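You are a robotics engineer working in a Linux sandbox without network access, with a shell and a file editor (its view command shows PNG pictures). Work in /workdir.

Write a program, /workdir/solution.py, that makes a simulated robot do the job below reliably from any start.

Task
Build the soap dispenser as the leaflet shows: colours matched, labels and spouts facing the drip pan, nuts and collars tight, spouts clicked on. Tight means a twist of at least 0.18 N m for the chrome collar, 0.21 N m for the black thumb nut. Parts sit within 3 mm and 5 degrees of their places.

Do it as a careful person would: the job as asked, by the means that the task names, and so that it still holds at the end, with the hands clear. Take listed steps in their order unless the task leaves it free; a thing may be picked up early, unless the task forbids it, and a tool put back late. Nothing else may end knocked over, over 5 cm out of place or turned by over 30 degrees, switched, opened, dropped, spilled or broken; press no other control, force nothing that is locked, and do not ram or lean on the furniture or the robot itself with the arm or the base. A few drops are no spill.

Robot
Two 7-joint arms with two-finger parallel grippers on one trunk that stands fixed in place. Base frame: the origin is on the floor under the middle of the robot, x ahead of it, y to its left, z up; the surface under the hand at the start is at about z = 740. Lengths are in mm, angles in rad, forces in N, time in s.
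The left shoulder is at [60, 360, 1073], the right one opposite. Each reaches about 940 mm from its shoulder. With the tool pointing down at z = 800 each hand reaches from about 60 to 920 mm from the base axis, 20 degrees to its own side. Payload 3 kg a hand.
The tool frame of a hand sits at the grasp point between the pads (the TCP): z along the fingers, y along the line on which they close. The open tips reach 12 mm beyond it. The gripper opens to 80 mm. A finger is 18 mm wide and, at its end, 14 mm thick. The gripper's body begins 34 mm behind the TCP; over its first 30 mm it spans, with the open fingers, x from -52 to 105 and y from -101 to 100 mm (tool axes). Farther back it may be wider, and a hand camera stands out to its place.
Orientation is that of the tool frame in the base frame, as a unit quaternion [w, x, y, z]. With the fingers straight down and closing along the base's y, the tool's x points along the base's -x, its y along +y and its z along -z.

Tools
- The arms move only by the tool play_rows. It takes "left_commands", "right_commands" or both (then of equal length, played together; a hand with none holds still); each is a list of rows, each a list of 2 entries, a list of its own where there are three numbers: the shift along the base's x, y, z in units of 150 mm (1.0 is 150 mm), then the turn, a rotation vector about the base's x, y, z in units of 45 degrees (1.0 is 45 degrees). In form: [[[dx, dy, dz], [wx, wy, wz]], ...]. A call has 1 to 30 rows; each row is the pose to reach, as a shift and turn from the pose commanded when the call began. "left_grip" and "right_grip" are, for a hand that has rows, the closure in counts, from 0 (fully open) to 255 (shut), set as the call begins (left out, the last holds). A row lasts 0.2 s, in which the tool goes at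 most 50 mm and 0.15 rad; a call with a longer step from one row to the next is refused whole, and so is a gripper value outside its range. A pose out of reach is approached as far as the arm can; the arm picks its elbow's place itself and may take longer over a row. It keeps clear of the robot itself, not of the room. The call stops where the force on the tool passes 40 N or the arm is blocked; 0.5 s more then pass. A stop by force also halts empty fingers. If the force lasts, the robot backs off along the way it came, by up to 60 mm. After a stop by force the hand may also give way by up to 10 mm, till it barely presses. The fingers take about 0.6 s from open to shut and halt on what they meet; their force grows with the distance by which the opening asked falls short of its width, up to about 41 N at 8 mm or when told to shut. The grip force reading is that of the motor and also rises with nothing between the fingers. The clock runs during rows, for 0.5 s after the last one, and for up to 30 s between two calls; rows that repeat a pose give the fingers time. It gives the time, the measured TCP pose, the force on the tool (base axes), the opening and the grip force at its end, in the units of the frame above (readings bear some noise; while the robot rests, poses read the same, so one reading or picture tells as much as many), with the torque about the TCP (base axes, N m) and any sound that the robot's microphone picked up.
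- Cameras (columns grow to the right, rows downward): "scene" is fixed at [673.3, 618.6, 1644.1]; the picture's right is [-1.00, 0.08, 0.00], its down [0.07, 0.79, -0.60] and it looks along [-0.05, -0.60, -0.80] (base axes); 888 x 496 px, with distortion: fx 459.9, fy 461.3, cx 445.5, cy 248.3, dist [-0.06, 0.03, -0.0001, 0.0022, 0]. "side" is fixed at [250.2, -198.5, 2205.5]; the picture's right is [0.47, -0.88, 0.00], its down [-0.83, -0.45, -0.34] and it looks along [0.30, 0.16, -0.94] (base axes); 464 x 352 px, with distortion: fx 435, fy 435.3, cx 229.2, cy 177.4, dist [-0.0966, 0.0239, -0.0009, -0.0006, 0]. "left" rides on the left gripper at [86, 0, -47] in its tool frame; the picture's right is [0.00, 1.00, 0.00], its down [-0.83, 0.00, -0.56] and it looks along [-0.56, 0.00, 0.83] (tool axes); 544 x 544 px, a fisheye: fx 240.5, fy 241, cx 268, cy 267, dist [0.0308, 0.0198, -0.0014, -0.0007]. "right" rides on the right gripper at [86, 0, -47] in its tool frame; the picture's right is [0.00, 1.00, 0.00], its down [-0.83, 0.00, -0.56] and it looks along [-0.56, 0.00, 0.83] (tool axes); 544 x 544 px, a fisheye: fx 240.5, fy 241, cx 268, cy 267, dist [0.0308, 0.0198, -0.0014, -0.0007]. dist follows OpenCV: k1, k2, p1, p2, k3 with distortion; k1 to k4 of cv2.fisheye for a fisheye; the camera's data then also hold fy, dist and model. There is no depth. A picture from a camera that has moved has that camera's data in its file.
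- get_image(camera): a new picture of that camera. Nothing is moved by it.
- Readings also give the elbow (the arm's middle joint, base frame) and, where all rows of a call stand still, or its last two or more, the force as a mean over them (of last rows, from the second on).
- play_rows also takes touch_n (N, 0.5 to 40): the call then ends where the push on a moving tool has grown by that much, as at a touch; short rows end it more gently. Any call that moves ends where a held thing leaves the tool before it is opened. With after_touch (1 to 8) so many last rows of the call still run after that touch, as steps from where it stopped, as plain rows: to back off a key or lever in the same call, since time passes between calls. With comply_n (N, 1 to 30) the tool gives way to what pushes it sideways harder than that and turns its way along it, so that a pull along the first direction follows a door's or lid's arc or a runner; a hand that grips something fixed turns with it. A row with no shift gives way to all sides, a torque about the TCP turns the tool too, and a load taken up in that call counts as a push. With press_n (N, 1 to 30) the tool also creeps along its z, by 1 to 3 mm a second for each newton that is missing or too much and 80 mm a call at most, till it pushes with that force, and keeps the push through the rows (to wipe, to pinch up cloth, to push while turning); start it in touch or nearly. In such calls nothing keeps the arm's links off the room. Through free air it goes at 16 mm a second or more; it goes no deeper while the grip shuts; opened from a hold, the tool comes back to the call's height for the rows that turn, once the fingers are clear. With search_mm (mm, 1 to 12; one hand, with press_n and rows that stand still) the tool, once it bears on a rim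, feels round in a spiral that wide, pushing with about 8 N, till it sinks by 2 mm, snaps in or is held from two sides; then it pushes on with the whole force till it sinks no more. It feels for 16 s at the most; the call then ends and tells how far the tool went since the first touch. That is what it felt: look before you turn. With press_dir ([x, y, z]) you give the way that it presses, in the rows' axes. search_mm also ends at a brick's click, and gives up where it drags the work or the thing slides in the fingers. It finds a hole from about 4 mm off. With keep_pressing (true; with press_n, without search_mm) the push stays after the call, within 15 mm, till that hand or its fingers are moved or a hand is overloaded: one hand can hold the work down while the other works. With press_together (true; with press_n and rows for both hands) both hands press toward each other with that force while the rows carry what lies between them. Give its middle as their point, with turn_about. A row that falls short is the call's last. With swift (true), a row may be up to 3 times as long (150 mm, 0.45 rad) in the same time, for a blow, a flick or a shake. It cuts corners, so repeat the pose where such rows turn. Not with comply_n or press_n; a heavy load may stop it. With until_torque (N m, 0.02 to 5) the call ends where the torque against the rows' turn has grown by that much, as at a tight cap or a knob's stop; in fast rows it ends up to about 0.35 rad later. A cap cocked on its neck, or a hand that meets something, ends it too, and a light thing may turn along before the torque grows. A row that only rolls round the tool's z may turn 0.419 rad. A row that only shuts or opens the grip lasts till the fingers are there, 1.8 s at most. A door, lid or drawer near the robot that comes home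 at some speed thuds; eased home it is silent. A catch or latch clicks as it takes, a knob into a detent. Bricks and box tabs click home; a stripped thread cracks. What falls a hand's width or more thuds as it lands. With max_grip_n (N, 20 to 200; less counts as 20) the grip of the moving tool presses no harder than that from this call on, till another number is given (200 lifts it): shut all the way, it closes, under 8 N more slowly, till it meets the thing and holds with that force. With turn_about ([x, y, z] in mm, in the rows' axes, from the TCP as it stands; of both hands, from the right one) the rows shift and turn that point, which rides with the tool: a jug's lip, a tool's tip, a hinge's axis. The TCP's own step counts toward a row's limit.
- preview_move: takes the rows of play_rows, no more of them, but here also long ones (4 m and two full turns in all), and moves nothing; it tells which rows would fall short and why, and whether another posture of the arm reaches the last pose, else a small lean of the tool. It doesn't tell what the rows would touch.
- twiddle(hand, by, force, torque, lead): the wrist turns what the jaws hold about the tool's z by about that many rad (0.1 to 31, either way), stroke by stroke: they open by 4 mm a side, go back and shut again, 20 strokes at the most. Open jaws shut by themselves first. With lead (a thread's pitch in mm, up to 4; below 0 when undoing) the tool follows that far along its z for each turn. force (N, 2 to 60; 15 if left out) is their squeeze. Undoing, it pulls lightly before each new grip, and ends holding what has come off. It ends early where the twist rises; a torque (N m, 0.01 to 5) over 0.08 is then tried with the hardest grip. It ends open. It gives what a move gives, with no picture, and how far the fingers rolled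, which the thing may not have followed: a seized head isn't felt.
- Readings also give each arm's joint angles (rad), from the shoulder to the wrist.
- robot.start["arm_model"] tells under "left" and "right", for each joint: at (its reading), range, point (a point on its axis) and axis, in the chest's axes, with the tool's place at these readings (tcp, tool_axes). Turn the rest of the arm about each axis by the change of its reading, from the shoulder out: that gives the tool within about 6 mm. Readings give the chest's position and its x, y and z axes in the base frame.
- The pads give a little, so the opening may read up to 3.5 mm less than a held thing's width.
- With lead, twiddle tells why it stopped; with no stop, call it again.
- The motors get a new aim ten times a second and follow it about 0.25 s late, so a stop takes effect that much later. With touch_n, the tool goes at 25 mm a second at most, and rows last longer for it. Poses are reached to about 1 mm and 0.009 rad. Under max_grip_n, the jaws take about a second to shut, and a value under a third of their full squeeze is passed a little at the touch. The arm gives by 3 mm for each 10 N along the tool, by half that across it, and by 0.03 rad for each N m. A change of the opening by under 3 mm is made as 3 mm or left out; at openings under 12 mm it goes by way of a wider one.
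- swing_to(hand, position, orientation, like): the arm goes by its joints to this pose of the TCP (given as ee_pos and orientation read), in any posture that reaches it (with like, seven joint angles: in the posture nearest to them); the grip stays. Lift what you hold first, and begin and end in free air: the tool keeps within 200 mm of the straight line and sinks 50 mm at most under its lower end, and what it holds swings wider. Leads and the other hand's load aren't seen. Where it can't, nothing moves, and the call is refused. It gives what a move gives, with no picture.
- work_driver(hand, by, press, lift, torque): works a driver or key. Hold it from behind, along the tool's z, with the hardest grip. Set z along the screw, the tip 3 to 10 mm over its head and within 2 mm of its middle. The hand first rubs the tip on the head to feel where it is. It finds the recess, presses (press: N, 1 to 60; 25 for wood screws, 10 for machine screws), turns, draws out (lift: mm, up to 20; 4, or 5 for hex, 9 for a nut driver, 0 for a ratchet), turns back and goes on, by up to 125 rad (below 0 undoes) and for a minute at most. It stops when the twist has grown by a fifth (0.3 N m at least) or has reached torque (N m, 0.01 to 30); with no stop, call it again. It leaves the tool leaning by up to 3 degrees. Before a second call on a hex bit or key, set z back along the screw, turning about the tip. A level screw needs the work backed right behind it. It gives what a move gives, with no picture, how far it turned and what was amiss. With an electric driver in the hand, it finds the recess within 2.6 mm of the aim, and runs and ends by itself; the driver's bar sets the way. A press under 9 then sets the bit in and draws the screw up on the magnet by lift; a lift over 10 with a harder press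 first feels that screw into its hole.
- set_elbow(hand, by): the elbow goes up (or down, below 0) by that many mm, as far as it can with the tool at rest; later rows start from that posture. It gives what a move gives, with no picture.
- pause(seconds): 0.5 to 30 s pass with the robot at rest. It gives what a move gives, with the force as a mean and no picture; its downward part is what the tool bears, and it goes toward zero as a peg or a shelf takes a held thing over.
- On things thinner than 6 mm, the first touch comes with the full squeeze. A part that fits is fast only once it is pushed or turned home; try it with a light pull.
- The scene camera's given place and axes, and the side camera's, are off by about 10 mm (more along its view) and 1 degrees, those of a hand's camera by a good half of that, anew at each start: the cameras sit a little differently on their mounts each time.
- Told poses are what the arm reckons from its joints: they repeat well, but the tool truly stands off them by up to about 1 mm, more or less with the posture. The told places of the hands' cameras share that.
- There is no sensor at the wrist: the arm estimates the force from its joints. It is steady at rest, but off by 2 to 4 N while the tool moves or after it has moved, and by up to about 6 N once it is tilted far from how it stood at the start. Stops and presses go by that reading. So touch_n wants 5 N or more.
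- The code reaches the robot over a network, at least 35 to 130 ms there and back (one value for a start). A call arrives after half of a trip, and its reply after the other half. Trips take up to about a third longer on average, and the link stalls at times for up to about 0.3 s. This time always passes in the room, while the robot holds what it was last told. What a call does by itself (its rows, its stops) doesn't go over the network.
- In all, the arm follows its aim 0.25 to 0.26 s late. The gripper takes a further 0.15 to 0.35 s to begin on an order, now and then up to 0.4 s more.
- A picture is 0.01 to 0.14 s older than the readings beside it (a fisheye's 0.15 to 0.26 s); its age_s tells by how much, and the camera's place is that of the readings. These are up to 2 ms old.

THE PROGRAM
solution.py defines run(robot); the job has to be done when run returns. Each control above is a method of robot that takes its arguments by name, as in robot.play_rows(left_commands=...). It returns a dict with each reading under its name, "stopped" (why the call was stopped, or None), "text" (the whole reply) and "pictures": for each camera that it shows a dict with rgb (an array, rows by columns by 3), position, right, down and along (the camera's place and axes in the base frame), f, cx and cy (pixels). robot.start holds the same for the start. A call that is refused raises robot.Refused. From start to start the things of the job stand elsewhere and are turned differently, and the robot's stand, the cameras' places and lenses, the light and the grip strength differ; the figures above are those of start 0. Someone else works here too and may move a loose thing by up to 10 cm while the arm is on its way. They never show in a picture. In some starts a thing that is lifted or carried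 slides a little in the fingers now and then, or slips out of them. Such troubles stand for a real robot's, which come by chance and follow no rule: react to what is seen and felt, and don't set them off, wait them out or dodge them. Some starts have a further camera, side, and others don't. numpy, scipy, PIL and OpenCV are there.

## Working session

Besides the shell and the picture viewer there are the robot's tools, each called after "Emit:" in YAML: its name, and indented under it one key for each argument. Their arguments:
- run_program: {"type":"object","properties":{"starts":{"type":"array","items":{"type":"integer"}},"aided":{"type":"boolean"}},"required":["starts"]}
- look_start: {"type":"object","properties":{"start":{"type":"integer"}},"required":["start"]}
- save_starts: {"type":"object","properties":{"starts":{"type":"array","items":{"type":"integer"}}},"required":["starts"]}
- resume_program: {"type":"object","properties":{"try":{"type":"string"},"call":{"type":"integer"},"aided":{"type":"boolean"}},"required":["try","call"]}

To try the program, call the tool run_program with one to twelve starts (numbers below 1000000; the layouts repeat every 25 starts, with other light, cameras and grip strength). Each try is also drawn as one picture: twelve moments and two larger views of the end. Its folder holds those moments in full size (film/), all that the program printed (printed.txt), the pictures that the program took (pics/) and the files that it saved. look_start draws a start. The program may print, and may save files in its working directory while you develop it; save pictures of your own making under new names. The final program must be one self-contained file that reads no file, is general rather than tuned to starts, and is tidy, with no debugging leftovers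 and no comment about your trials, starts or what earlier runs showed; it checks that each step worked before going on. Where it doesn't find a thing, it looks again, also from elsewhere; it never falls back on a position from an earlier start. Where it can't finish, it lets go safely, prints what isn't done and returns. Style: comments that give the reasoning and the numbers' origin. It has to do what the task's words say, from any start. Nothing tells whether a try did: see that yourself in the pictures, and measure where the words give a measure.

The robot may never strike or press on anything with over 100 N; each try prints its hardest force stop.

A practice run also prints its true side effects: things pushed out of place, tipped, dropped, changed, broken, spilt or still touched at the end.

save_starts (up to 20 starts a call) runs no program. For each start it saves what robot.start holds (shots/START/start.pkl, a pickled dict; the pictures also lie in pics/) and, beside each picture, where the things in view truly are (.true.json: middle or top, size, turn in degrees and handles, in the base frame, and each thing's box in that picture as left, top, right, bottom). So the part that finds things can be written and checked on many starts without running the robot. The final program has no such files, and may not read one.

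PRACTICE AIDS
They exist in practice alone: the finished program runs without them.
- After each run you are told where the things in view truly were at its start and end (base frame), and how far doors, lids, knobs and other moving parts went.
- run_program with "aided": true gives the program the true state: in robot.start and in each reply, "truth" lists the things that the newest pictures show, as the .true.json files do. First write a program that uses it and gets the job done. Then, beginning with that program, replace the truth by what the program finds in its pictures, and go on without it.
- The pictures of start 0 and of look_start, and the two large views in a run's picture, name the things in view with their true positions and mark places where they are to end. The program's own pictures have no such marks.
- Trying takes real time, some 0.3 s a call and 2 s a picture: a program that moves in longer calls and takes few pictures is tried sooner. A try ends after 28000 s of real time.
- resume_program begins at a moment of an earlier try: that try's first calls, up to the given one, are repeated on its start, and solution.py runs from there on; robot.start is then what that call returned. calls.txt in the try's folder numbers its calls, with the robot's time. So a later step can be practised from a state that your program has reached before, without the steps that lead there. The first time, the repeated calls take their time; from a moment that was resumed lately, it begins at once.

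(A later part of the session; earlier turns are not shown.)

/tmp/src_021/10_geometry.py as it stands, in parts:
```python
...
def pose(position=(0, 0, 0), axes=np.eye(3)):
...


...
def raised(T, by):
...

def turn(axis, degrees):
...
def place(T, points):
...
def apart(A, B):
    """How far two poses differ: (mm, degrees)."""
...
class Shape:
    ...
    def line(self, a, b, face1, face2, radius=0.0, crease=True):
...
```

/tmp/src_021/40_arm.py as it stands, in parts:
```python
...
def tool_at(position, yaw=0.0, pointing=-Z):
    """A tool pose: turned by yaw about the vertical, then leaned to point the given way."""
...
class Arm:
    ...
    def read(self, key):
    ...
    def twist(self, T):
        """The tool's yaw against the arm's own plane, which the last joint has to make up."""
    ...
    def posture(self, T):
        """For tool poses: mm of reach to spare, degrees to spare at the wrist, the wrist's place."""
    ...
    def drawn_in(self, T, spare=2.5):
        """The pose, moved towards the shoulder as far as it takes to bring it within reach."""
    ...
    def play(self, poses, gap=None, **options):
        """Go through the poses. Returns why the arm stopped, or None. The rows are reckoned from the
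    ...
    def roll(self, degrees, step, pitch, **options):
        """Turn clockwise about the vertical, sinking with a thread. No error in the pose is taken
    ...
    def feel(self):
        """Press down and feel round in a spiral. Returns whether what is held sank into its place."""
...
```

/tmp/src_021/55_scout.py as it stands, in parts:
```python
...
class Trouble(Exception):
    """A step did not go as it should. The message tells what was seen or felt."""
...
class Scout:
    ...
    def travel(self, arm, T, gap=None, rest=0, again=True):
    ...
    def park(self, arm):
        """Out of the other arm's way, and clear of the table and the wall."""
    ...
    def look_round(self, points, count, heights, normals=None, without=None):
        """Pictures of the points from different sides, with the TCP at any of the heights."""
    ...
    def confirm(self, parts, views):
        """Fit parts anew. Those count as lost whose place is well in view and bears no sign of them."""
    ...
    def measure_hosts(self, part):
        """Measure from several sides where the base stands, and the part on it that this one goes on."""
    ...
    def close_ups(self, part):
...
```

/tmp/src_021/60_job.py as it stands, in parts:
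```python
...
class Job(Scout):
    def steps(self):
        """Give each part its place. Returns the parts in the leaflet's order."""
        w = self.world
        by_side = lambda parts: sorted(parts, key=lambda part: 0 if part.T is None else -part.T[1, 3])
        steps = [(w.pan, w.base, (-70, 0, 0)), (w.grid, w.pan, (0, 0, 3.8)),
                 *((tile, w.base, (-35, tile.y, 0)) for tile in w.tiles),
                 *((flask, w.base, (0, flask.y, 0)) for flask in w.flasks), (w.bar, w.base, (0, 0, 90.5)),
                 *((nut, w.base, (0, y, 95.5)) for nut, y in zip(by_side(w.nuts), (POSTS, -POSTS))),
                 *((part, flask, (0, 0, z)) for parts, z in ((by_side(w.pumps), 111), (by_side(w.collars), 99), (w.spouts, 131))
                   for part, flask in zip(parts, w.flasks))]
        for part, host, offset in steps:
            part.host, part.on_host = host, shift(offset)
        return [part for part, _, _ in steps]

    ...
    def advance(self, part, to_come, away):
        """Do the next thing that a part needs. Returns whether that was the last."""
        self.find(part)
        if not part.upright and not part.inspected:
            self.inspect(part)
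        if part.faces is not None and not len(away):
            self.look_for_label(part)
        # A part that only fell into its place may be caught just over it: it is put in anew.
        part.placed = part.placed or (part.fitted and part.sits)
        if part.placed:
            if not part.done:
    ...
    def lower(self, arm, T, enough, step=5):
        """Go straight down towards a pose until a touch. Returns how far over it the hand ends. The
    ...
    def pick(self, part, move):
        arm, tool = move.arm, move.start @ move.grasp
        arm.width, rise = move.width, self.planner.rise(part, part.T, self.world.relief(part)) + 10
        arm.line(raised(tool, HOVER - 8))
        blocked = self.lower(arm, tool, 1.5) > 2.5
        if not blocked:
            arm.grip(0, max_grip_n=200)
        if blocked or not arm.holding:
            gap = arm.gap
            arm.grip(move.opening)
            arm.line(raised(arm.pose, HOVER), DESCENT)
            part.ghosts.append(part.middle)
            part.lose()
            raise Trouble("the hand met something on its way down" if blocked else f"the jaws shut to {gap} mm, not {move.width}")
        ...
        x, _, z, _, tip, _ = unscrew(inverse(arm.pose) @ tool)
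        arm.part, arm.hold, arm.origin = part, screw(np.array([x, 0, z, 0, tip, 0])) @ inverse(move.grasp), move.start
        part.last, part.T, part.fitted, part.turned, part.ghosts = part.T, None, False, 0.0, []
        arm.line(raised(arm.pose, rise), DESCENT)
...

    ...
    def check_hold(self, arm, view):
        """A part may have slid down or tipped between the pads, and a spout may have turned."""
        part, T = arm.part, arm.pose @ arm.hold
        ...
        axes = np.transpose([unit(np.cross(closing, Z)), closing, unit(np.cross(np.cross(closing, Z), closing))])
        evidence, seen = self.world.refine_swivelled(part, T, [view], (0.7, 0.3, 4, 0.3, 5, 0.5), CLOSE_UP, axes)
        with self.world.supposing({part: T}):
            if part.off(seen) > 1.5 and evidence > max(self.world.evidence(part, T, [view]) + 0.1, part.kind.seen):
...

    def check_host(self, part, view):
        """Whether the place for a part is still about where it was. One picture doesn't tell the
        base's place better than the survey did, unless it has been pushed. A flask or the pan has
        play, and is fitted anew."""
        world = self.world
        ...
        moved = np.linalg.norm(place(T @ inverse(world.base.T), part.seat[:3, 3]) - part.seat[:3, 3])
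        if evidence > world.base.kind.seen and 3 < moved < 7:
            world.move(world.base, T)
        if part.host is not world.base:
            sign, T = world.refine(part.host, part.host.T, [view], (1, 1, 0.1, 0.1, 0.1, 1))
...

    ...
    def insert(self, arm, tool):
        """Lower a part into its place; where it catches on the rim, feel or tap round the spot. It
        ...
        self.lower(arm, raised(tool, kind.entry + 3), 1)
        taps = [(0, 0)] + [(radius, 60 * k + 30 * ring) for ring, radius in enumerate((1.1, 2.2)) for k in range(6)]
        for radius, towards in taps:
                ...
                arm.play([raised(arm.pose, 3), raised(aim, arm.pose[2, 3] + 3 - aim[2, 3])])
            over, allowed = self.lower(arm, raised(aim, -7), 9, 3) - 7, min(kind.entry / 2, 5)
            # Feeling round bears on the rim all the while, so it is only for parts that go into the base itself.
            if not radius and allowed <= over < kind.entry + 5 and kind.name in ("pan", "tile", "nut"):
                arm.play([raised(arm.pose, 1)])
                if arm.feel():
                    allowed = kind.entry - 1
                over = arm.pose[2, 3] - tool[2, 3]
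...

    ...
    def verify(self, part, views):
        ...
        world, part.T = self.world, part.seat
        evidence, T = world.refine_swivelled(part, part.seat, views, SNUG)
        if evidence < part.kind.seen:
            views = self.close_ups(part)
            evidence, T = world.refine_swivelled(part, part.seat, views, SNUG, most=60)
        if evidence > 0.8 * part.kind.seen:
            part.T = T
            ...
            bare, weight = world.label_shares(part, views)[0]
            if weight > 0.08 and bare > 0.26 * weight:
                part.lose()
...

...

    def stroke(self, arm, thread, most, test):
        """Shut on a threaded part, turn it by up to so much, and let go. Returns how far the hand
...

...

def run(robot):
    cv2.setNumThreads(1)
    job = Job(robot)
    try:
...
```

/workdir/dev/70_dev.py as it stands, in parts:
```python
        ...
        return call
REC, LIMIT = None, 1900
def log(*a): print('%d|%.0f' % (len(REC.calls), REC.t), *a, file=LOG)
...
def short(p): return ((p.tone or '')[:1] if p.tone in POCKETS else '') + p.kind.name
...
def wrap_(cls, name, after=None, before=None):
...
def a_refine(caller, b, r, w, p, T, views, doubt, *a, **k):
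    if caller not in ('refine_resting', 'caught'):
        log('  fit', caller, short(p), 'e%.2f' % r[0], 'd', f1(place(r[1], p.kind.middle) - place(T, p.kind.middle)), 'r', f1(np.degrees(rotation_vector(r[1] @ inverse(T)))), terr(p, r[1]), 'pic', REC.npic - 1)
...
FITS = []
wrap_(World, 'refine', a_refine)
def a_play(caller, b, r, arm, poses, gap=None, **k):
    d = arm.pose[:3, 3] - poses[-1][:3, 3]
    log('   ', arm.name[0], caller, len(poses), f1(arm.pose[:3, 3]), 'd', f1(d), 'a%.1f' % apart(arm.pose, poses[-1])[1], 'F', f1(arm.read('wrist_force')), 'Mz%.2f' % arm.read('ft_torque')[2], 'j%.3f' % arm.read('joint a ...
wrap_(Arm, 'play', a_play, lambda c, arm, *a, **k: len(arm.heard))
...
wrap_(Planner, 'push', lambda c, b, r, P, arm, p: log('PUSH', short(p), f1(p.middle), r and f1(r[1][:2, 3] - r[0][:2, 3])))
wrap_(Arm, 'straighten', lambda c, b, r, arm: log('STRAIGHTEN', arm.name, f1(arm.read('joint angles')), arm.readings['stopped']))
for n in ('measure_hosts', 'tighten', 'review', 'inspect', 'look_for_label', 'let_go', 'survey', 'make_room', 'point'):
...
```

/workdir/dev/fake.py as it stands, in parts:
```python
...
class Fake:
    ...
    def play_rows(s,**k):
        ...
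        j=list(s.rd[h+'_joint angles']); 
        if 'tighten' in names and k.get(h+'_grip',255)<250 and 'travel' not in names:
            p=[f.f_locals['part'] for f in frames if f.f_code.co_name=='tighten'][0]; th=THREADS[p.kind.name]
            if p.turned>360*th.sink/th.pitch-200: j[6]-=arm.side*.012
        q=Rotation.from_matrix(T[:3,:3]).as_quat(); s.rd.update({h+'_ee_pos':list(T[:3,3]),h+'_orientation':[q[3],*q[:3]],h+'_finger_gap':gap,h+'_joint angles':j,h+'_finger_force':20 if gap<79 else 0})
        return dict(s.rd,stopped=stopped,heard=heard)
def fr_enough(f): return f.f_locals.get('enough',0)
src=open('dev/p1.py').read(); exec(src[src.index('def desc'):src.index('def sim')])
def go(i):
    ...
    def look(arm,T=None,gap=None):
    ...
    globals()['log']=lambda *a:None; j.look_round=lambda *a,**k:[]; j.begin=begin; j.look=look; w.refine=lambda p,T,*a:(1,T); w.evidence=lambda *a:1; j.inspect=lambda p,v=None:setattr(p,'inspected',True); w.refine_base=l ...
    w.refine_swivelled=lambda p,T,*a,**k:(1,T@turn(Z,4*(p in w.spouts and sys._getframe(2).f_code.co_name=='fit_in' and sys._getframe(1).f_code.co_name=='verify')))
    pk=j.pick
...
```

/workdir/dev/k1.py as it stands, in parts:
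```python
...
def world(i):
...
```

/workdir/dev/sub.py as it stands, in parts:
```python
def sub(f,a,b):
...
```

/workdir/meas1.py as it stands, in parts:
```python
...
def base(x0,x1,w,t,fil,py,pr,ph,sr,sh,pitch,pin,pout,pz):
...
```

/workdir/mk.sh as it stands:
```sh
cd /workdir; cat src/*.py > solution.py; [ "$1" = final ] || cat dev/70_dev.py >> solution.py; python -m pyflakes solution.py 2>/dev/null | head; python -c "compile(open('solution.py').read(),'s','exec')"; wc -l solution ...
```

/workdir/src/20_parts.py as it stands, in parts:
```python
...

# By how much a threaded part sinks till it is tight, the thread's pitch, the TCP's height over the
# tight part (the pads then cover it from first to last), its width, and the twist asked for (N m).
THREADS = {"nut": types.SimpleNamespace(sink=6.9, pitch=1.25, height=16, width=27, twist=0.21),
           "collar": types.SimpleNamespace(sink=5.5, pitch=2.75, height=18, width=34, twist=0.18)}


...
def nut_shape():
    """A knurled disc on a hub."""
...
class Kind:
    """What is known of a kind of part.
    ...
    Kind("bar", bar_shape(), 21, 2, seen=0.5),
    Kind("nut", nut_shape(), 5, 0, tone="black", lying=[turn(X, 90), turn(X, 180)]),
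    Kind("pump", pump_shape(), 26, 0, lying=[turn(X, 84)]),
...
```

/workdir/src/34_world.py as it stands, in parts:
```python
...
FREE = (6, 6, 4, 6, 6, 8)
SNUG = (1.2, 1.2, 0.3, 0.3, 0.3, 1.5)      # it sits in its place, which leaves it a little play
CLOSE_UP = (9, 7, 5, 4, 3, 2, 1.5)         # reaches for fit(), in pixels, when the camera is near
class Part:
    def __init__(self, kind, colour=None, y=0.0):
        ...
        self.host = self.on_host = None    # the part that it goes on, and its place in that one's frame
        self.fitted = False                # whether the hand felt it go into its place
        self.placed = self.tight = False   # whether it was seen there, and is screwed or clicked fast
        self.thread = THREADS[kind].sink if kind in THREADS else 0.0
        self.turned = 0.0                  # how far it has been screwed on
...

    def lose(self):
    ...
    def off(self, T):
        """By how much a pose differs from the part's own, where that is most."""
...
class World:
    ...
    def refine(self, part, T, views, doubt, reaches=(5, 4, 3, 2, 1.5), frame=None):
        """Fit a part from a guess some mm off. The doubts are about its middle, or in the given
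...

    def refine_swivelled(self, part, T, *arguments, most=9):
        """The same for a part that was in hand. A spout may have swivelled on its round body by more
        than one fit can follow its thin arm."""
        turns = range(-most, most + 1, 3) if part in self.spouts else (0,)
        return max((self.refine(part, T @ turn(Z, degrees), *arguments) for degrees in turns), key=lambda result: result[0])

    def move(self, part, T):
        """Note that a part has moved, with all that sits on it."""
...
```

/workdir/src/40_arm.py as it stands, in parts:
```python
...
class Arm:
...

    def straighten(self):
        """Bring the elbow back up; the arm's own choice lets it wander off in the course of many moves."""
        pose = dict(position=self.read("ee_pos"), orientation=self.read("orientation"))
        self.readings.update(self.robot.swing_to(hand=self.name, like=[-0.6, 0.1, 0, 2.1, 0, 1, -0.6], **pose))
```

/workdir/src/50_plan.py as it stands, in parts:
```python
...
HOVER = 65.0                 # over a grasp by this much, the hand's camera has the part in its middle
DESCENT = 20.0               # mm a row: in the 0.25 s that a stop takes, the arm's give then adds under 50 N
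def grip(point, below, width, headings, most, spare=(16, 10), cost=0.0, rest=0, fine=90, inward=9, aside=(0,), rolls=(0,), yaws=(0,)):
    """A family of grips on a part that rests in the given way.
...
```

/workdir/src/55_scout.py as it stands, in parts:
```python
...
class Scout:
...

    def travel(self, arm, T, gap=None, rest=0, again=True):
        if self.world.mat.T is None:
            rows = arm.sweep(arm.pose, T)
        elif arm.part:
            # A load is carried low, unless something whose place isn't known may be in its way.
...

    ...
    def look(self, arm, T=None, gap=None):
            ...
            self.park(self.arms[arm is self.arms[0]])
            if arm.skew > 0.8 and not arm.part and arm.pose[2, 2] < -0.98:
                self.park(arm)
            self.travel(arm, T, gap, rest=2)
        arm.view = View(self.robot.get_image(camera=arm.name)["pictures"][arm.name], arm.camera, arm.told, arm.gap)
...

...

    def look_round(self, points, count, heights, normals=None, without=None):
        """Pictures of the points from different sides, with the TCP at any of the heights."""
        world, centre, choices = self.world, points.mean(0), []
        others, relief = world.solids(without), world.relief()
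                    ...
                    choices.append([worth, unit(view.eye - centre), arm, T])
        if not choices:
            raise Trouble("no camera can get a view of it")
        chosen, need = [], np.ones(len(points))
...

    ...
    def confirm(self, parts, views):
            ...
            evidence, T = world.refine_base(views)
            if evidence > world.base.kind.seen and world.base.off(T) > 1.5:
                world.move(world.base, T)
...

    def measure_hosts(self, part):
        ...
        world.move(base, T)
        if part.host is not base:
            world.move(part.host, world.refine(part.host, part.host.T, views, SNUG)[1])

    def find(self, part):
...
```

```bash
cd /workdir && cat > /tmp/e1.py <<'EOF'
import sys; sys.path.insert(0,'dev')
from sub import sub
# 1. check_hold
sub(34, '''    def refine_swivelled(self, part, T, *arguments, most=9):
        """The same for a part that was in hand. A spout may have swivelled on its round body by more
        than one fit can follow its thin arm."""
        turns = range(-most, most + 1, 3) if part in self.spouts else (0,)
        return max((self.refine(part, T @ turn(Z, degrees), *arguments) for degrees in turns), key=lambda result: result[0])
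''','''    def refine_swivelled(self, part, T, most, *arguments):
        """The same for a part that may have swivelled by up to so much, more than one fit can follow.
        A flask's outline tells its turn only faintly, so for it a swivel has to fit clearly better."""
        fits = {degrees: self.refine(part, T @ turn(Z, degrees), *arguments) for degrees in range(-most, most + 1, 3)}
        return fits[max(fits, key=lambda degrees: fits[degrees][0] - 0.04 * (degrees != 0 and part in self.flasks))]

    def refine_perched(self, part, views):
        """The pose of the pan or the grid if it is caught on the rim round its place, else None.
        One end is then some 5 mm up, and its middle half of that."""
        evidence, T = max((self.refine(part, raised(part.seat, up), views, FREE) for up in (0, 3)), key=lambda result: result[0])
        up = place(T, part.kind.middle)[2] - place(part.seat, part.kind.middle)[2]
        return T if evidence > part.kind.seen and up > 1.7 else None
''')
sub(60, '''        """A part may have slid down or tipped between the pads, and a spout may have turned."""''',
 '''        """A part may have slid down or tipped between the pads; held by its round body or neck, a
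        spout or a flask may also have swivelled."""''')
sub(60, '''        evidence, seen = self.world.refine_swivelled(part, T, [view], (0.7, 0.3, 4, 0.3, 5, 0.5), CLOSE_UP, axes)
''','''        swivel = 12 * (part.kind.name in ("spout", "flask") and arm.width < 30)
        evidence, seen = self.world.refine_swivelled(part, T, swivel, [view], (0.7, 0.3, 4, 0.3, 5, 0.5), CLOSE_UP, pose(arm.pose[:3, 3], axes))
''')
# 2. tighten
sub(20, '''# By how much a threaded part sinks till it is tight, the thread's pitch, the TCP's height over the
# tight part (the pads then cover it from first to last), its width, and the twist asked for (N m).
THREADS = {"nut": types.SimpleNamespace(sink=6.9, pitch=1.25, height=16, width=27, twist=0.21),
           "collar": types.SimpleNamespace(sink=5.5, pitch=2.75, height=18, width=34, twist=0.18)}
''','''# By how much a threaded part turns and sinks till it is tight, the thread's pitch, the TCP's height over
# the tight part (the pads then cover it from first to last), its width, and the twist asked for (N m).
THREADS = {"nut": types.SimpleNamespace(turn=2200, sink=9.4, pitch=1.5, height=16, width=27, twist=0.21),
           "collar": types.SimpleNamespace(turn=730, sink=5.5, pitch=2.75, height=18, width=34, twist=0.18)}
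''')
sub(20, 'Kind("nut", nut_shape(), 5, 0,', 'Kind("nut", nut_shape(), 3.5, 0,')
s=open('src/60_job.py').read()
a=s.index('    def stroke('); b=s.index('\n\ndef run(robot)')
s=s[:a]+'''    def stroke(self, arm, thread, most, torque):
        """Shut on a threaded part, turn it by up to so much, and let go. Returns how far the hand
        turned and whether the part held against the torque (N m), or None for no part."""
        start, arm.width = arm.twist(arm.pose), thread.width
        # At this squeeze the pads slip at some 0.6 N m: well over what is asked, and no thread strips.
        arm.grip(0, max_grip_n=30)
        found = arm.holding
        held = found and bool(arm.roll(most, 20, thread.pitch, until_torque=torque))
        if held:                           # slowly on, till the pads slip
            arm.roll(30, 4, thread.pitch)
        turned = start - arm.twist(arm.pose)
        arm.grip(thread.width + 10)
        return (turned, held) if found else None

    def tighten(self, part):
        """Turn a nut or a collar, stroke by stroke, until it has held against the fingers four times."""
        thread = THREADS[part.kind.name]
        aim = tool_at(place(part.seat, (0, 0, thread.height - thread.sink)))
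        arm = max(self.arms, key=lambda arm: arm.posture(aim)[0])
        first = arm.side * np.degrees(arm.last_joint.mean()) + 125
        tool = aim @ turn(Z, arm.twist(aim) - first)
        self.look(arm, arm.drawn_in(raised(tool, HOVER - 15)), thread.width + 12)
        found, held = self.lower(arm, tool, 1.5) < 2.5, 0
        while found and held < 4 and part.turned < thread.turn + 1500:
            at = first - arm.twist(arm.pose)
            if at > 170:
                arm.roll(-at, 23, thread.pitch)
                at = 0
                if apart(arm.pose, tool)[0] > 0.8:
                    arm.play([tool])
            # The torque reading is rough: on the way down only a high one is heeded, and a stroke
            # that isn't stopped there shows that the stops before it meant nothing.
            torque = 0.35 if part.turned < thread.turn - 100 else thread.twist + 0.04
            if found := self.stroke(arm, thread, 240 - at, torque):
                part.turned += found[0]
                held = held + 1 if found[1] else held * (part.turned > thread.turn)
        # One that binds before its thread is run down is cocked, and is taken off again.
        part.tight = held == 4 and part.turned > 0.8 * thread.turn
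        if found and not part.tight:
            for _ in range(2):             # a nut's turns are too many for one call
                by = np.radians(min(part.turned, thread.turn) / 2 + 45)
                self.readings.update(self.robot.twiddle(hand=arm.name, by=-by, lead=-thread.pitch))
            arm.grip(thread.width + 10)
            part.fitted = False
        arm.line(arm.drawn_in(raised(arm.pose, HOVER - 15)), DESCENT)
        if not part.tight:
            part.lose()
            self.measure_hosts(part)
            raise Trouble("it does not run down its thread" if found else "the fingers do not find it on its thread")
        part.T = part.seat
'''+s[b:]
open('src/60_job.py','w').write(s)
sub(60, "part.last, part.T, part.fitted, part.turned, part.ghosts = part.T, None, False, 0.0, []",
        "part.last, part.T, part.turned, part.ghosts = part.T, None, 0.0, []\n        part.fitted = part.felt = part.tight = False")
# 3. elbow
sub(55, '''    def travel(self, arm, T, gap=None, rest=0, again=True):
''','''    def travel(self, arm, T, gap=None, rest=0, again=True):
        if arm.skew > 0.4:
            arm.raise_elbow()
''')
sub(55, '''            if arm.skew > 0.8 and not arm.part and arm.pose[2, 2] < -0.98:
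                self.park(arm)
''','')
sub(40, '''    def straighten(self):
        """Bring the elbow back up; the arm's own choice lets it wander off in the course of many moves."""
''','''    def raise_elbow(self):
        """The arm's own choice lets the elbow wander off in the course of many moves, and the
        forearm could then lean on the wall. This brings it most of the way up, the tool at rest."""
        with contextlib.suppress(self.robot.Refused):
            self.readings.update(self.robot.set_elbow(hand=self.name, by=300))

    def straighten(self):
        """Take the posture with the elbow straight up. The tool strays meanwhile, so this needs free air."""
''')
# 4. look_round
sub(55, '''    def look_round(self, points, count, heights, normals=None, without=None):
        """Pictures of the points from different sides, with the TCP at any of the heights."""''',
'''    def look_round(self, points, count, heights, normals=None, without=None):
        """Pictures of the points from different sides, with the TCP at any of the heights. Points
        with normals are on a face, which may well be hidden from every side."""''')
sub(55, "        if not choices:\n", "        if not choices and normals is None:\n")
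# 5. base / verify
sub(60, '''        """Whether the place for a part is still about where it was. One picture doesn't tell the
        base's place better than the survey did, unless it has been pushed. A flask or the pan has
        play, and is fitted anew."""''','''        """Whether the place for a part is still about where it was. One picture doesn't tell the
        base's place better than several did; a flask or the pan has play, and is fitted anew."""''')
sub(60, '''        if evidence > world.base.kind.seen and 3 < moved < 7:
            world.move(world.base, T)
''','')
sub(60, "(-70, 0, 0)), (w.grid, w.pan, (0, 0, 3.8))", "(-70, 0, 0.6)), (w.grid, w.pan, (0, 0, 3.2))")
sub(60, "(radius, 60 * k + 30 * ring)", "(radius, 180 + 60 * k + 30 * ring)")
sub(60, '''            over, allowed = self.lower(arm, raised(aim, -7), 9, 3) - 7, min(kind.entry / 2, 5)
''','''            # A grid that catches at one end tips in the fingers, which then get within 4.5 mm.
            over, allowed = self.lower(arm, raised(aim, -7), 9, 3) - 7, 3 if kind.name == "grid" else min(kind.entry / 2, 5)
''')
sub(60, '''                arm.play([raised(arm.pose, 1)])
                if arm.feel():''','''                arm.play([raised(arm.pose, 1)])
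                arm.part.felt = True
                if arm.feel():''')
sub(34, '''        self.fitted = False                # whether the hand felt it go into its place
''','''        self.fitted = False                # whether the hand felt it go into its place
        self.felt = False                  # whether it had to feel round for that, which drags the base along
''')
sub(60, '''        evidence, T = world.refine_swivelled(part, part.seat, views, SNUG)
        if evidence < part.kind.seen:
            views = self.close_ups(part)
            evidence, T = world.refine_swivelled(part, part.seat, views, SNUG, most=60)
''','''        evidence, T = world.refine_swivelled(part, part.seat, 9 * (part in world.spouts), views, SNUG)
        if evidence < part.kind.seen or part.felt or part in (world.pan, world.grid):
            views = self.close_ups(part)
            self.confirm([world.base], views)
            evidence, T = world.refine_swivelled(part, part.seat, 60 * (part in world.spouts), views, SNUG)
            if self.perched(part, views):
                raise Trouble("it is caught on the rim")
''')
sub(60, "            if weight > 0.08 and bare", "            if weight > 0.08 and bare")
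sub(55, "world.base.off(T) > 1.5:", "world.base.off(T) > 1:")
sub(55, '''        if part.host is not base:
            world.move(part.host, world.refine(part.host, part.host.T, views, SNUG)[1])
''','''        if part.host is not base and not self.perched(part.host, views):
            world.move(part.host, world.refine(part.host, part.host.T, views, SNUG)[1])

    def perched(self, part, views):
        """Whether this is the pan or the grid, caught on the rim round its place. It then has to be put in anew."""
        T = self.world.refine_perched(part, views) if part in (self.world.pan, self.world.grid) else None
        if T is not None:
            part.T, part.views, part.inspected, part.placed, part.fitted = T, views, True, False, False
        return T is not None
''')
sub(60, '''        """Do the next thing that a part needs. Returns whether that was the last."""
''','''        """Do the next thing that a part needs. Returns whether that was the last for now."""
        if not len(away) and not part.host.placed:               # that has to be put right first
            return True
''')
EOF
python /tmp/e1.py && sed -i 's/REC, LIMIT = None, 1900/REC, LIMIT = None, 2800/; s/log(.TWIST %.0f %.2f. % r if r/log("TWIST %.0f %d" % r if r/' dev/70_dev.py && grep -n "TWIST" dev/70_dev.py && cat >> /tmp/e2.py <<'EOF'
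s=open('/workdir/dev/70_dev.py').read()
s=s.replace("wrap_(Arm, 'straighten'","wrap_(Arm, 'raise_elbow', lambda c, b, r, arm: log('ELBOW', arm.name, '%.2f>%.2f' % (b, arm.skew), arm.readings['stopped']), lambda c, arm: arm.skew)\nwrap_(Arm, 'straighten'")
open('/workdir/dev/70_dev.py','w').write(s)
s=open('/workdir/dev/fake.py').read()
a=s.index("        if 'tighten' in names and k.get"); b=s.index("        q=Rotation")
s=s[:a]+"""        if 'until_torque' in k:
            p=[f.f_locals['part'] for f in frames if f.f_code.co_name=='tighten'][0]; th=THREADS[p.kind.name]
            if p.turned>th.turn: stopped='torque'; T=A
"""+s[b:]
s=s.replace("def fr_enough","    def set_elbow(s,**k): return {}\ndef fr_enough")
s=s.replace("w.refine_swivelled=lambda p,T,*a,**k:","w.refine_perched=lambda *a:None; w.refine_swivelled=lambda p,T,*a,**k:")
open('/workdir/dev/fake.py','w').write(s)
EOF
python /tmp/e2.py; bash mk.sh; (time python dev/fake.py 0) 2>&1 | tail; cat dev/c3.py | head -40
```

```text
61:wrap_(Job, 'stroke', lambda c, b, r, *a: log("TWIST %.0f %d" % r if r else 'TWIST none'))
2487 solution.py
    (self.tighten if part.thread else self.point)(part)
    ~~~~~~~~~~~~~~~~~~~~~~~~~~~~~~~~~~~~~~~~~~~~~^^^^^^
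  File "/workdir/src/60_job.py", line 407, in tighten
    self.readings.update(self.robot.twiddle(hand=arm.name, by=-by, lead=-thread.pitch))
                         ^^^^^^^^^^^^^^^^^^
AttributeError: 'Fake' object has no attribute 'twiddle'

real	0m29.485s
user	0m29.664s
sys	0m0.568s
import sys,re; exec(open('/workdir/dev/rec.py').read())
kindname=sys.argv[1]
for name in sys.argv[2:]:
    R=Run(name); w=R.w; seen=set()
    for f in R.fits:
        p=w.parts[f[1]]
        if f[0]=='<genexpr>' and p.kind.name==kindname and f[6][f[1]] is None and f[2] not in seen:
            seen.add(f[2]); p,v=R.state(f); arm=R.job.arms[R.pics[f[2]][1]=='right']; T=f[3]
            if kindname=='spout': T=T@turn(Z,9)
            closing=arm.pose[:3,1]; axes=np.transpose([unit(np.cross(closing,Z)),closing,unit(np.cross(np.cross(closing,Z),closing))])
            tr=[t for t in R.truth(f[2]) if kindname in t['name'] and (p.tone not in POCKETS or p.tone in t['name'])]
            tr=min(tr,key=lambda t:np.linalg.norm(t['centre']-place(T,p.kind.middle))) if tr else None
            err=lambda S:'' if tr is None else ','.join('%.1f'%x for x in axes.T@(tr['centre']-place(S,p.kind.middle)))
            e0=w.evidence(p,T,[v]); F=pose(arm.pose[:3,3],axes); e1,T1=w.refine(p,T,[v],(0.7,0.3,4,0.3,5,0.5),CLOSE_UP,F)
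            e2,T2=max((w.refine(p,T@turn(Z,a),[v],(0.7,0.3,4,0.3,5,2),CLOSE_UP,F) for a in ((-8,-4,0,4,8) if arm.gap<30 else (0,))),key=lambda r:r[0])
            rot=lambda S:','.join('%.1f'%x for x in axes.T@np.degrees(rotation_vector(S@inverse(T))))
            print(name[9:],f[2],'g%.0f l%.0f t%.0f'%(arm.gap,angle_between(arm.pose[:3,2],-Z),angle_between(T[:3,2],Z)),'e%.2f'%e0,err(T),'| e%.2f'%e1,rot(T1),' ',err(T1),'| e%.2f'%e2,rot(T2),' ',err(T2),'| true tilt',tr['tilt'],'yaw %.0f'%(wrap(4*(tr['yaw']-heading(T[:3,0])))/4),flush=True)Traceback (most recent call last):
  File "/tmp/e2.py", line 2, in <module>
    sub(50, '''                # The point lies over the finger's lowest corner, in the middle of the pad's width at that height.
    ~~~^^^^^^^^^^^^^^^^^^^^^^^^^^^^^^^^^^^^^^^^^^^^^^^^^^^^^^^^^^^^^^^^^^^^^^^^^^^^^^^^^^^^^^^^^^^^^^^^^^^^^^^^^^^^^^^^^^^^^^^^^^
                    inward = -side * np.clip(g.below / np.tan(np.radians(2 * abs(lean) + 1e-6)), -9, 9)
                    ^^^^^^^^^^^^^^^^^^^^^^^^^^^^^^^^^^^^^^^^^^^^^^^^^^^^^^^^^^^^^^^^^^^^^^^^^^^^^^^^^^^
    ...<2 lines>...
                    inward = -g.inward * side * np.cos(np.radians(2 * lean))
                    ^^^^^^^^^^^^^^^^^^^^^^^^^^^^^^^^^^^^^^^^^^^^^^^^^^^^^^^^
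    ''')
    ^^^^
  File "/workdir/dev/sub.py", line 3, in sub
    s=open(f).read(); assert s.count(a)==1,(f,a,s.count(a)); open(f,'w').write(s.replace(a,b))
                             ^^^^^^^^^^^^^
AssertionError: ('/workdir/src/50_plan.py', "                # The point lies over the finger's lowest corner, in the middle of the pad's width at that height.\n                inward = -side * np.clip(g.below / np.tan(np.radians(2 * abs(lean) + 1e-6)), -9, 9)\n", 0)
```

```bash
cd /workdir && cat > /tmp/e2.py <<'EOF'
s=open('/workdir/dev/70_dev.py').read()
s=s.replace("wrap_(Arm, 'straighten'","wrap_(Arm, 'raise_elbow', lambda c, b, r, arm: log('ELBOW', arm.name, '%.2f>%.2f' % (b, arm.skew), arm.readings['stopped']), lambda c, arm: arm.skew)\nwrap_(Arm, 'straighten'")
s=s.replace("    if caller not in ('refine_resting', 'caught'):","    if caller not in ('refine_resting', 'caught', 'refine_swivelled', '<dictcomp>'):")
s=s.replace("wrap_(World, 'refine', a_refine)\n","wrap_(World, 'refine', a_refine)\nwrap_(World, 'refine_swivelled', lambda c, b, r, w, p, T, most, *a: a_refine(c, b, r, w, p, T, *a))\nwrap_(World, 'refine_perched', lambda c, b, r, w, p, v: log('PERCHED', short(p), r is not None))\n")
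open('/workdir/dev/70_dev.py','w').write(s)
s=open('/workdir/dev/fake.py').read()
a=s.index("        if 'tighten' in names and k.get"); b=s.index("        q=Rotation")
s=s[:a]+"""        if 'until_torque' in k:
            p=[f.f_locals['part'] for f in frames if f.f_code.co_name=='tighten'][0]; th=THREADS[p.kind.name]
            if p.turned>th.turn: stopped='torque'; T=A
"""+s[b:]
s=s.replace("def fr_enough","    def set_elbow(s,**k): return {}\ndef fr_enough")
s=s.replace("w.refine_swivelled=lambda p,T,*a,**k:","w.refine_perched=lambda *a:None; w.refine_swivelled=lambda p,T,*a,**k:")
open('/workdir/dev/fake.py','w').write(s)
EOF
python /tmp/e2.py; bash mk.sh; (time python dev/fake.py 0) 2>&1 | tail; python --version
```

```text
2490 solution.py
0 t 1087 calls 518 cpu 56 (9.2, 31, ['fit_in', 'advance']) barR* flaL* spoR* spoL*

real	0m57.067s
user	1m3.653s
sys	0m0.684s
Python 3.13.15
```

```bash
cd /workdir && ls runs | tail -13; for s in 9 11; do f=$(ls -d runs/*021*_$s 2>/dev/null || ls -d runs/*021*$s); echo $f; done; grep -n "force" runs/*021*/log.txt | grep -v "grew\|touch" | cut -c1-260 | head -20
```

```text
020_start6
021_start0
021_start11
021_start12
021_start14
021_start15
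021_start18
021_start21
021_start22
021_start24
021_start7
021_start8
021_start9
runs/021_start9
runs/021_start11
runs/021_start0/log.txt:54:51|110     l line 6 691.4,-60.6,781.7 d 0.3,-0.5,10.8 a0.5 F -0.8,1.2,0.3 Mz-0.03 j-0.773 q0.3,1.1,0.4,-0.5 g1.9/41 5 (left hand): the force on the tool changed by as much as w 
runs/021_start0/log.txt:55:52|111     l line 4 692.3,-60.6,780.7 d 1.2,-0.5,9.8 a0.6 F -1.1,0.4,1.2 Mz0.00 j-0.778 q0.3,1.1,0.4,-0.5 g1.9/40 4 (left hand): the force on the tool changed by as much as w 
runs/021_start0/log.txt:56:53|113     l line 4 691.8,-59.9,780.1 d 0.7,0.2,9.2 a0.2 F -1.4,0.1,-0.2 Mz0.03 j-0.775 q0.3,1.1,0.4,-0.5 g1.9/41 4 (left hand): the force on the tool changed by as much as w 
runs/021_start0/log.txt:74:68|143     r line 7 713.8,-59.8,787.9 d 0.5,0.3,7.0 a0.1 F -0.8,-0.1,2.3 Mz0.04 j-0.820 q-0.0,1.0,0.6,-0.6 g3.2/41 7 (right hand): the force on the tool changed by as much as  
runs/021_start0/log.txt:97:86|174     l line 6 743.9,12.2,790.7 d 0.4,0.3,6.6 a0.5 F 0.4,2.9,1.0 Mz0.01 j0.836 q0.5,0.9,0.0,-0.4 g42.9/41 6 (left hand): the force on the tool changed by as much as w 
runs/021_start0/log.txt:118:102|198     l line 6 745.5,-60.1,791.1 d 0.7,-0.2,7.8 a0.4 F 0.1,3.1,1.0 Mz0.09 j0.806 q0.5,1.1,0.1,-0.4 g42.9/41 6 (left hand): the force on the tool changed by as much as w 
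runs/021_start0/log.txt:137:117|226     r line 7 744.3,-131.9,790.6 d 0.4,0.3,7.1 a0.2 F -0.4,0.5,0.7 Mz-0.10 j0.942 q0.0,0.9,0.3,-0.8 g42.9/41 6 (right hand): the force on the tool changed by as much as  
runs/021_start0/log.txt:154:130|254     r line 6 638.3,-217.6,763.3 d 0.2,0.0,7.3 a0.4 F 1.1,0.4,0.2 Mz0.19 j0.407 q-0.2,0.9,0.5,-0.3 g44.2/41 6 (right hand): the force on the tool changed by as much as  
runs/021_start0/log.txt:171:145|286     l line 11 783.8,11.4,844.1 d 0.7,0.3,7.7 a0.4 F -0.4,1.2,1.4 Mz-0.02 j-1.073 q0.4,1.3,0.2,-0.2 g47.4/41 10 (left hand): the force on the tool changed by as much as  
runs/021_start0/log.txt:191:161|315     l line 11 778.3,-58.0,867.7 d -0.6,0.8,7.7 a0.1 F -0.6,1.0,0.4 Mz-0.08 j0.339 q0.5,1.1,0.0,-0.1 g22.7/42 11 (left hand): the force on the tool changed by as much as  
runs/021_start0/log.txt:208:174|340     l line 6 634.9,-45.3,831.4 d 0.2,0.4,7.5 a0.3 F -1.2,2.0,0.2 Mz0.00 j0.630 q0.6,0.8,0.0,-0.0 g47.4/41 6 (left hand): the force on the tool changed by as much as w 
runs/021_start0/log.txt:226:189|370     r line 11 783.7,-131.6,842.7 d 0.5,0.1,7.2 a0.3 F 0.0,0.2,2.2 Mz0.00 j-1.023 q-0.1,1.0,0.6,-0.6 g47.4/40 11 (right hand): the force on the tool changed by as much as 
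runs/021_start0/log.txt:248:208|407     r line 11 783.0,-58.9,863.3 d -0.1,0.2,7.3 a0.3 F 0.1,0.8,2.4 Mz-0.01 j-1.051 q0.2,1.1,0.4,-0.4 g41.3/41 11 (right hand): the force on the tool changed by as much as 
runs/021_start0/log.txt:265:223|432     l line 6 780.8,71.0,880.7 d 0.9,0.2,9.3 a0.3 F 1.1,2.9,1.4 Mz-0.14 j0.246 q0.3,0.8,0.1,-0.2 g26.6/41 4 (left hand): the force on the tool changed by as much as w 
runs/021_start0/log.txt:266:224|433     l line 4 780.7,71.0,880.7 d 0.8,0.2,9.3 a0.4 F 1.0,2.4,0.7 Mz-0.09 j0.236 q0.3,0.8,0.1,-0.2 g26.6/41 4 (left hand): the force on the tool changed by as much as w 
runs/021_start0/log.txt:401:341|664     r line 6 785.8,-187.8,878.7 d -0.4,0.0,7.3 a0.3 F 0.8,0.5,2.5 Mz0.07 j0.059 q0.1,1.0,0.2,-0.2 g26.9/41 5 (right hand): the force on the tool changed by as much as  
runs/021_start11/log.txt:53:50|117     r line 12 597.2,-31.2,770.4 d -0.7,-0.1,0.2 a0.3 F 0.7,1.8,1.1 Mz-0.20 j-0.220 q0.6,0.7,-0.1,-0.8 g16.8/0 12 (right hand): the force on the tool changed by as much as 
runs/021_start11/log.txt:59:56|127     r line 6 682.0,-327.7,770.3 d 1.1,1.1,8.1 a0.3 F 2.0,-0.6,0.0 Mz-0.24 j0.955 q0.2,0.7,-0.2,0.2 g1.6/44 6 (right hand): the force on the tool changed by as much as  
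runs/021_start11/log.txt:74:69|148     r line 6 691.7,-59.2,786.7 d 0.5,0.4,11.6 a0.1 F 1.6,1.8,-1.5 Mz0.02 j-0.965 q0.2,0.9,0.3,-0.3 g1.6/44 4 (right hand): the force on the tool changed by as much as  
runs/021_start11/log.txt:75:70|149     r line 4 691.0,-59.1,786.8 d -0.2,0.5,11.7 a0.1 F 1.9,2.6,-1.2 Mz0.00 j-0.967 q0.2,0.9,0.3,-0.3 g1.6/44 2 (right hand): the force on the tool changed by as much as  
```

```bash
cd /workdir && grep -n "hand): " runs/021*/log.txt | grep -v "changed by as much" | cut -c1-230 | head; grep -n -B12 "PRINT pump: the jaws" runs/021_start11/log.txt | cut -c1-200; grep -n -B8 "met something" runs/021_start{15,24}/log.txt | cut -c1-200;  grep -B5 "nut: it is not where" runs/021_start{0,15}/log.txt | cut -c1-200
```

```text
runs/021_start0/log.txt:326:276|537     l roll 12 781.9,70.3,870.8 d -0.9,0.5,0.2 a13.9 F -1.3,4.3,-1.2 Mz0.00 j-2.304 q0.1,1.0,0.4,-0.4 g26.9/23 12 (left hand): the torque grew by the amount asked; the com 
runs/021_start0/log.txt:337:285|551     l roll 12 782.8,69.8,871.4 d -0.1,-0.2,0.9 a137.6 F 0.5,-0.7,-1.4 Mz0.01 j1.129 q0.5,1.0,-0.1,0.1 g26.9/20 2 (left hand): the torque grew by the amount asked; the comm 
runs/021_start0/log.txt:352:297|574     l roll 12 782.3,70.4,871.3 d -0.6,0.5,0.7 a149.9 F -1.8,-0.3,1.0 Mz0.09 j0.932 q0.4,1.0,-0.1,0.1 g27.5/24 3 (left hand): the torque grew by the amount asked; the comm 
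runs/021_start0/log.txt:357:301|578     l roll 10 782.9,71.7,871.4 d 0.5,0.7,0.7 a175.2 F -1.1,1.7,0.6 Mz0.13 j0.510 q0.4,1.0,-0.0,0.0 g27.2/24 3 (left hand): the torque grew by the amount asked; the comm 
runs/021_start0/log.txt:362:305|584     l roll 9 783.8,73.5,871.5 d 0.8,1.5,0.5 a119.1 F 3.0,1.8,0.6 Mz0.03 j-0.567 q0.3,1.0,0.2,-0.2 g27.5/24 4 (left hand): the torque grew by the amount asked; the comm 
runs/021_start0/log.txt:464:395|769     r roll 12 784.0,-188.5,870.4 d -0.5,0.0,0.1 a31.4 F 0.9,2.0,0.3 Mz0.14 j0.628 q0.2,0.8,0.1,-0.1 g26.6/27 12 (right hand): the torque grew by the amount asked; the co 
runs/021_start0/log.txt:481:409|794     r roll 12 784.8,-188.6,872.0 d 0.1,-0.0,0.9 a126.6 F -0.8,-0.3,0.6 Mz0.06 j-2.649 q-0.2,1.0,0.7,-0.6 g26.9/20 2 (right hand): the torque grew by the amount asked; the com 
runs/021_start0/log.txt:492:418|811     r roll 12 784.4,-188.8,872.0 d -0.2,0.0,1.2 a130.4 F 0.7,-0.7,2.2 Mz0.41 j-2.594 q-0.2,1.0,0.7,-0.6 g26.6/25 2 (right hand): the torque grew by the amount asked; the com 
runs/021_start0/log.txt:501:425|820     r roll 11 784.7,-189.5,872.1 d 0.3,-0.4,0.9 a165.8 F 1.0,-1.1,1.6 Mz-0.10 j-2.019 q-0.1,0.9,0.5,-0.5 g27.2/24 2 (right hand): the torque grew by the amount asked; the com 
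runs/021_start0/log.txt:506:429|824     r roll 10 785.0,-190.2,872.1 d 0.4,-0.6,0.6 a166.2 F 0.7,-0.8,0.4 Mz0.02 j-1.567 q-0.1,0.9,0.5,-0.4 g26.9/22 3 (right hand): the torque grew by the amount asked; the com 
601-501|960     r grip 1 784.4,-57.6,897.8 d -0.7,-1.1,0.0 a0.0 F 1.8,-0.8,0.3 Mz0.02 j-0.002 q0.2,0.9,0.3,-0.3 g19.8/0  
602-502|961     r line 6 784.3,-56.9,962.9 d -0.1,0.7,0.1 a0.0 F 2.1,2.2,0.7 Mz-0.04 j-0.016 q0.2,0.9,0.4,-0.3 g19.8/0  
603-503|961   fit <genexpr> pump e0.53 d 0.5,-0.3,-0.0 r 0.0,-0.0,-0.0 tru -0.6,-1.3,-0.4 pic 75
604-503|961 MAKE_ROOM 
605-503|961 PLAN pump 858.9,-400.1,812.5 t0  right lean 7>7 w8/24 final cost 1.4
606-504|966     r travel 10 857.2,-400.6,932.3 d -0.4,-0.5,-0.5 a0.1 F 2.3,1.3,0.3 Mz-0.20 j0.010 q-0.2,0.9,0.2,-0.2 g23.7/0  
607-505|966   fit approach pump e0.57 d -0.1,0.5,0.1 r -0.0,0.0,-0.1 tru -0.9,-0.4,-0.6 pic 76
608-506|967     r line 1 857.4,-399.0,925.5 d -0.2,0.6,0.6 a0.1 F 1.8,1.4,0.6 Mz-0.19 j0.012 q-0.2,0.9,0.2,-0.2 g23.7/0  
609-507|970     r line 12 857.7,-399.2,867.6 d 0.1,0.4,-0.3 a0.3 F 2.0,0.2,0.4 Mz-0.15 j0.023 q-0.2,1.0,0.2,-0.2 g23.7/0  
610-508|971     r grip 1 857.8,-399.6,868.1 d 0.1,-0.4,0.5 a0.1 F 3.0,0.1,1.1 Mz-0.08 j0.023 q-0.2,1.0,0.2,-0.2 g8.1/0 1 (right hand): the force on the tool passed its limit at 40 
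611-509|971     r grip 1 857.7,-399.5,868.1 d -0.1,0.1,0.0 a0.0 F 3.1,0.1,0.4 Mz-0.08 j0.023 q-0.2,1.0,0.2,-0.2 g23.9/0  
612-510|973     r line 4 857.7,-399.5,932.7 d 0.0,-0.0,-0.4 a0.1 F 2.4,0.7,-0.8 Mz-0.08 j0.016 q-0.2,0.9,0.2,-0.2 g23.9/0  
613:510|973 PRINT pump: the jaws shut to 8.1 mm, not 8
runs/021_start15/log.txt-395-345|686 PLAN bar 626.0,-335.7,750.4 t0  right lean 0>0 w42/56 final cost 0.5
runs/021_start15/log.txt-396-346|696     r travel 18 626.2,-335.4,825.2 d 0.1,0.3,-0.2 a0.1 F 2.4,0.1,-0.4 Mz-0.14 j-1.381 q-0.2,0.5,0.2,-0.2 g56.0/0  
runs/021_start15/log.txt-397-347|696   fit approach bar e0.91 d 0.0,0.1,-0.1 r -0.0,0.0,-0.0 tru -0.0,-0.3,-0.3 pic 78
runs/021_start15/log.txt-398-348|697     r line 1 626.6,-335.7,818.0 d 0.5,-0.1,0.7 a0.1 F 2.3,-0.3,-0.9 Mz-0.11 j-1.377 q-0.2,0.5,0.2,-0.2 g56.0/0  
runs/021_start15/log.txt-399-349|700     r line 12 626.1,-335.9,765.2 d 0.0,-0.3,4.9 a0.3 F 1.4,0.3,0.2 Mz0.04 j-1.342 q-0.2,0.6,0.2,-0.3 g56.0/0 12 (right hand): the force on the tool changed by as m
runs/021_start15/log.txt-400-350|702     r line 1 626.3,-335.8,765.2 d 0.2,-0.2,4.9 a0.3 F 1.5,-0.1,0.7 Mz-0.06 j-1.340 q-0.2,0.6,0.2,-0.3 g56.0/0 1 (right hand): the force on the tool changed by as m
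runs/021_start15/log.txt-401-351|702     r grip 1 625.2,-335.7,765.1 d -1.1,0.1,-0.1 a0.0 F 1.4,-0.1,0.6 Mz-0.05 j-1.340 q-0.2,0.6,0.2,-0.3 g56.0/0  
runs/021_start15/log.txt-402-352|704     r line 4 625.7,-335.5,829.6 d 0.5,0.2,-0.5 a0.4 F 2.4,0.3,-0.1 Mz0.00 j-1.382 q-0.2,0.5,0.3,-0.2 g56.0/0  
runs/021_start15/log.txt:403:352|704 PRINT bar: the hand met something on its way down
--
runs/021_start24/log.txt-261-215|389     l travel 17 520.7,668.5,1029.3 d 0.7,-1.5,-0.7 a0.2 F -0.7,-0.7,0.1 Mz-0.01 j-0.607 q-0.4,0.1,-0.2,0.0 g36.3/0  
runs/021_start24/log.txt-262-216|394     r travel 18 635.4,-172.6,826.4 d 0.1,0.3,-0.2 a0.2 F 0.7,-0.1,-0.3 Mz0.01 j-1.358 q0.2,0.5,0.1,0.1 g55.7/0  
runs/021_start24/log.txt-263-217|394   fit approach bar e0.89 d 0.7,-0.1,0.0 r -0.0,-0.0,-0.0 tru -1.0,-0.3,-0.5 pic 49
runs/021_start24/log.txt-264-218|395     r line 1 635.6,-173.6,819.4 d -0.4,-0.6,0.8 a0.2 F 0.9,0.1,1.5 Mz-0.04 j-1.361 q0.2,0.5,0.1,0.1 g55.7/0  
runs/021_start24/log.txt-265-219|398     r line 12 636.9,-172.3,766.7 d 1.0,0.7,5.1 a0.3 F 0.2,-0.6,-0.3 Mz-0.08 j-1.361 q0.2,0.7,0.1,0.1 g55.7/0 12 (right hand): the force on the tool changed by as m
runs/021_start24/log.txt-266-220|399     r line 2 636.2,-172.3,766.5 d 0.3,0.7,4.9 a0.3 F 1.0,-0.3,0.5 Mz-0.04 j-1.360 q0.2,0.7,0.1,0.1 g55.7/0 2 (right hand): the force on the tool changed by as much
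runs/021_start24/log.txt-267-221|400     r grip 1 636.4,-172.1,766.5 d 0.2,0.2,-0.0 a0.1 F 1.1,-0.2,0.1 Mz-0.04 j-1.361 q0.2,0.7,0.1,0.1 g55.7/0  
runs/021_start24/log.txt-268-222|401     r line 4 636.3,-172.5,831.9 d -0.2,-0.4,0.4 a0.0 F 0.6,-1.0,-1.0 Mz0.00 j-1.349 q0.1,0.5,0.2,0.1 g55.7/0  
runs/021_start24/log.txt:269:222|401 PRINT bar: the hand met something on its way down
runs/021_start0/log.txt-314|603 INSPECT nut
runs/021_start0/log.txt-315|608     r travel 21 650.4,171.9,807.9 d -0.2,0.0,0.4 a0.2 F 0.0,-0.5,1.4 Mz0.03 j1.833 q0.7,1.2,0.1,-0.2 g80.0/0  
runs/021_start0/log.txt-318|617     r travel 37 650.5,171.5,807.5 d -0.1,-0.4,-0.0 a0.4 F -0.7,1.2,0.2 Mz0.05 j-1.702 q0.5,1.3,0.6,-0.6 g80.0/0  
runs/021_start0/log.txt-320|621     r travel 19 650.6,172.0,807.5 d 0.0,0.1,-0.0 a0.4 F 0.9,0.7,0.5 Mz-0.10 j-2.733 q0.4,1.3,0.7,-0.7 g80.0/0  
runs/021_start0/log.txt-321|621 SEARCH inspect 1s nut None
runs/021_start0/log.txt:321|621 PRINT nut: it is not where it was
--
runs/021_start15/log.txt-503|979 INSPECT nut
runs/021_start15/log.txt-504|983     l travel 19 801.9,107.5,807.6 d 0.9,0.2,0.1 a0.2 F 0.8,-1.6,1.1 Mz0.25 j-1.663 q0.2,1.1,0.3,-0.3 g79.9/0  
runs/021_start15/log.txt-506|988     l travel 19 800.3,106.4,807.7 d -0.7,-0.9,0.2 a0.2 F 0.1,-0.8,-0.5 Mz0.06 j-0.672 q0.3,1.1,0.1,-0.1 g79.9/0  
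runs/021_start15/log.txt-508|993     l travel 22 801.6,108.1,806.8 d 0.6,0.8,-0.7 a0.4 F -0.6,-1.8,1.4 Mz0.11 j0.812 q0.4,1.1,-0.1,0.1 g79.9/0  
runs/021_start15/log.txt-509|993 SEARCH inspect 1s nut None
runs/021_start15/log.txt:509|993 PRINT nut: it is not where it was
```

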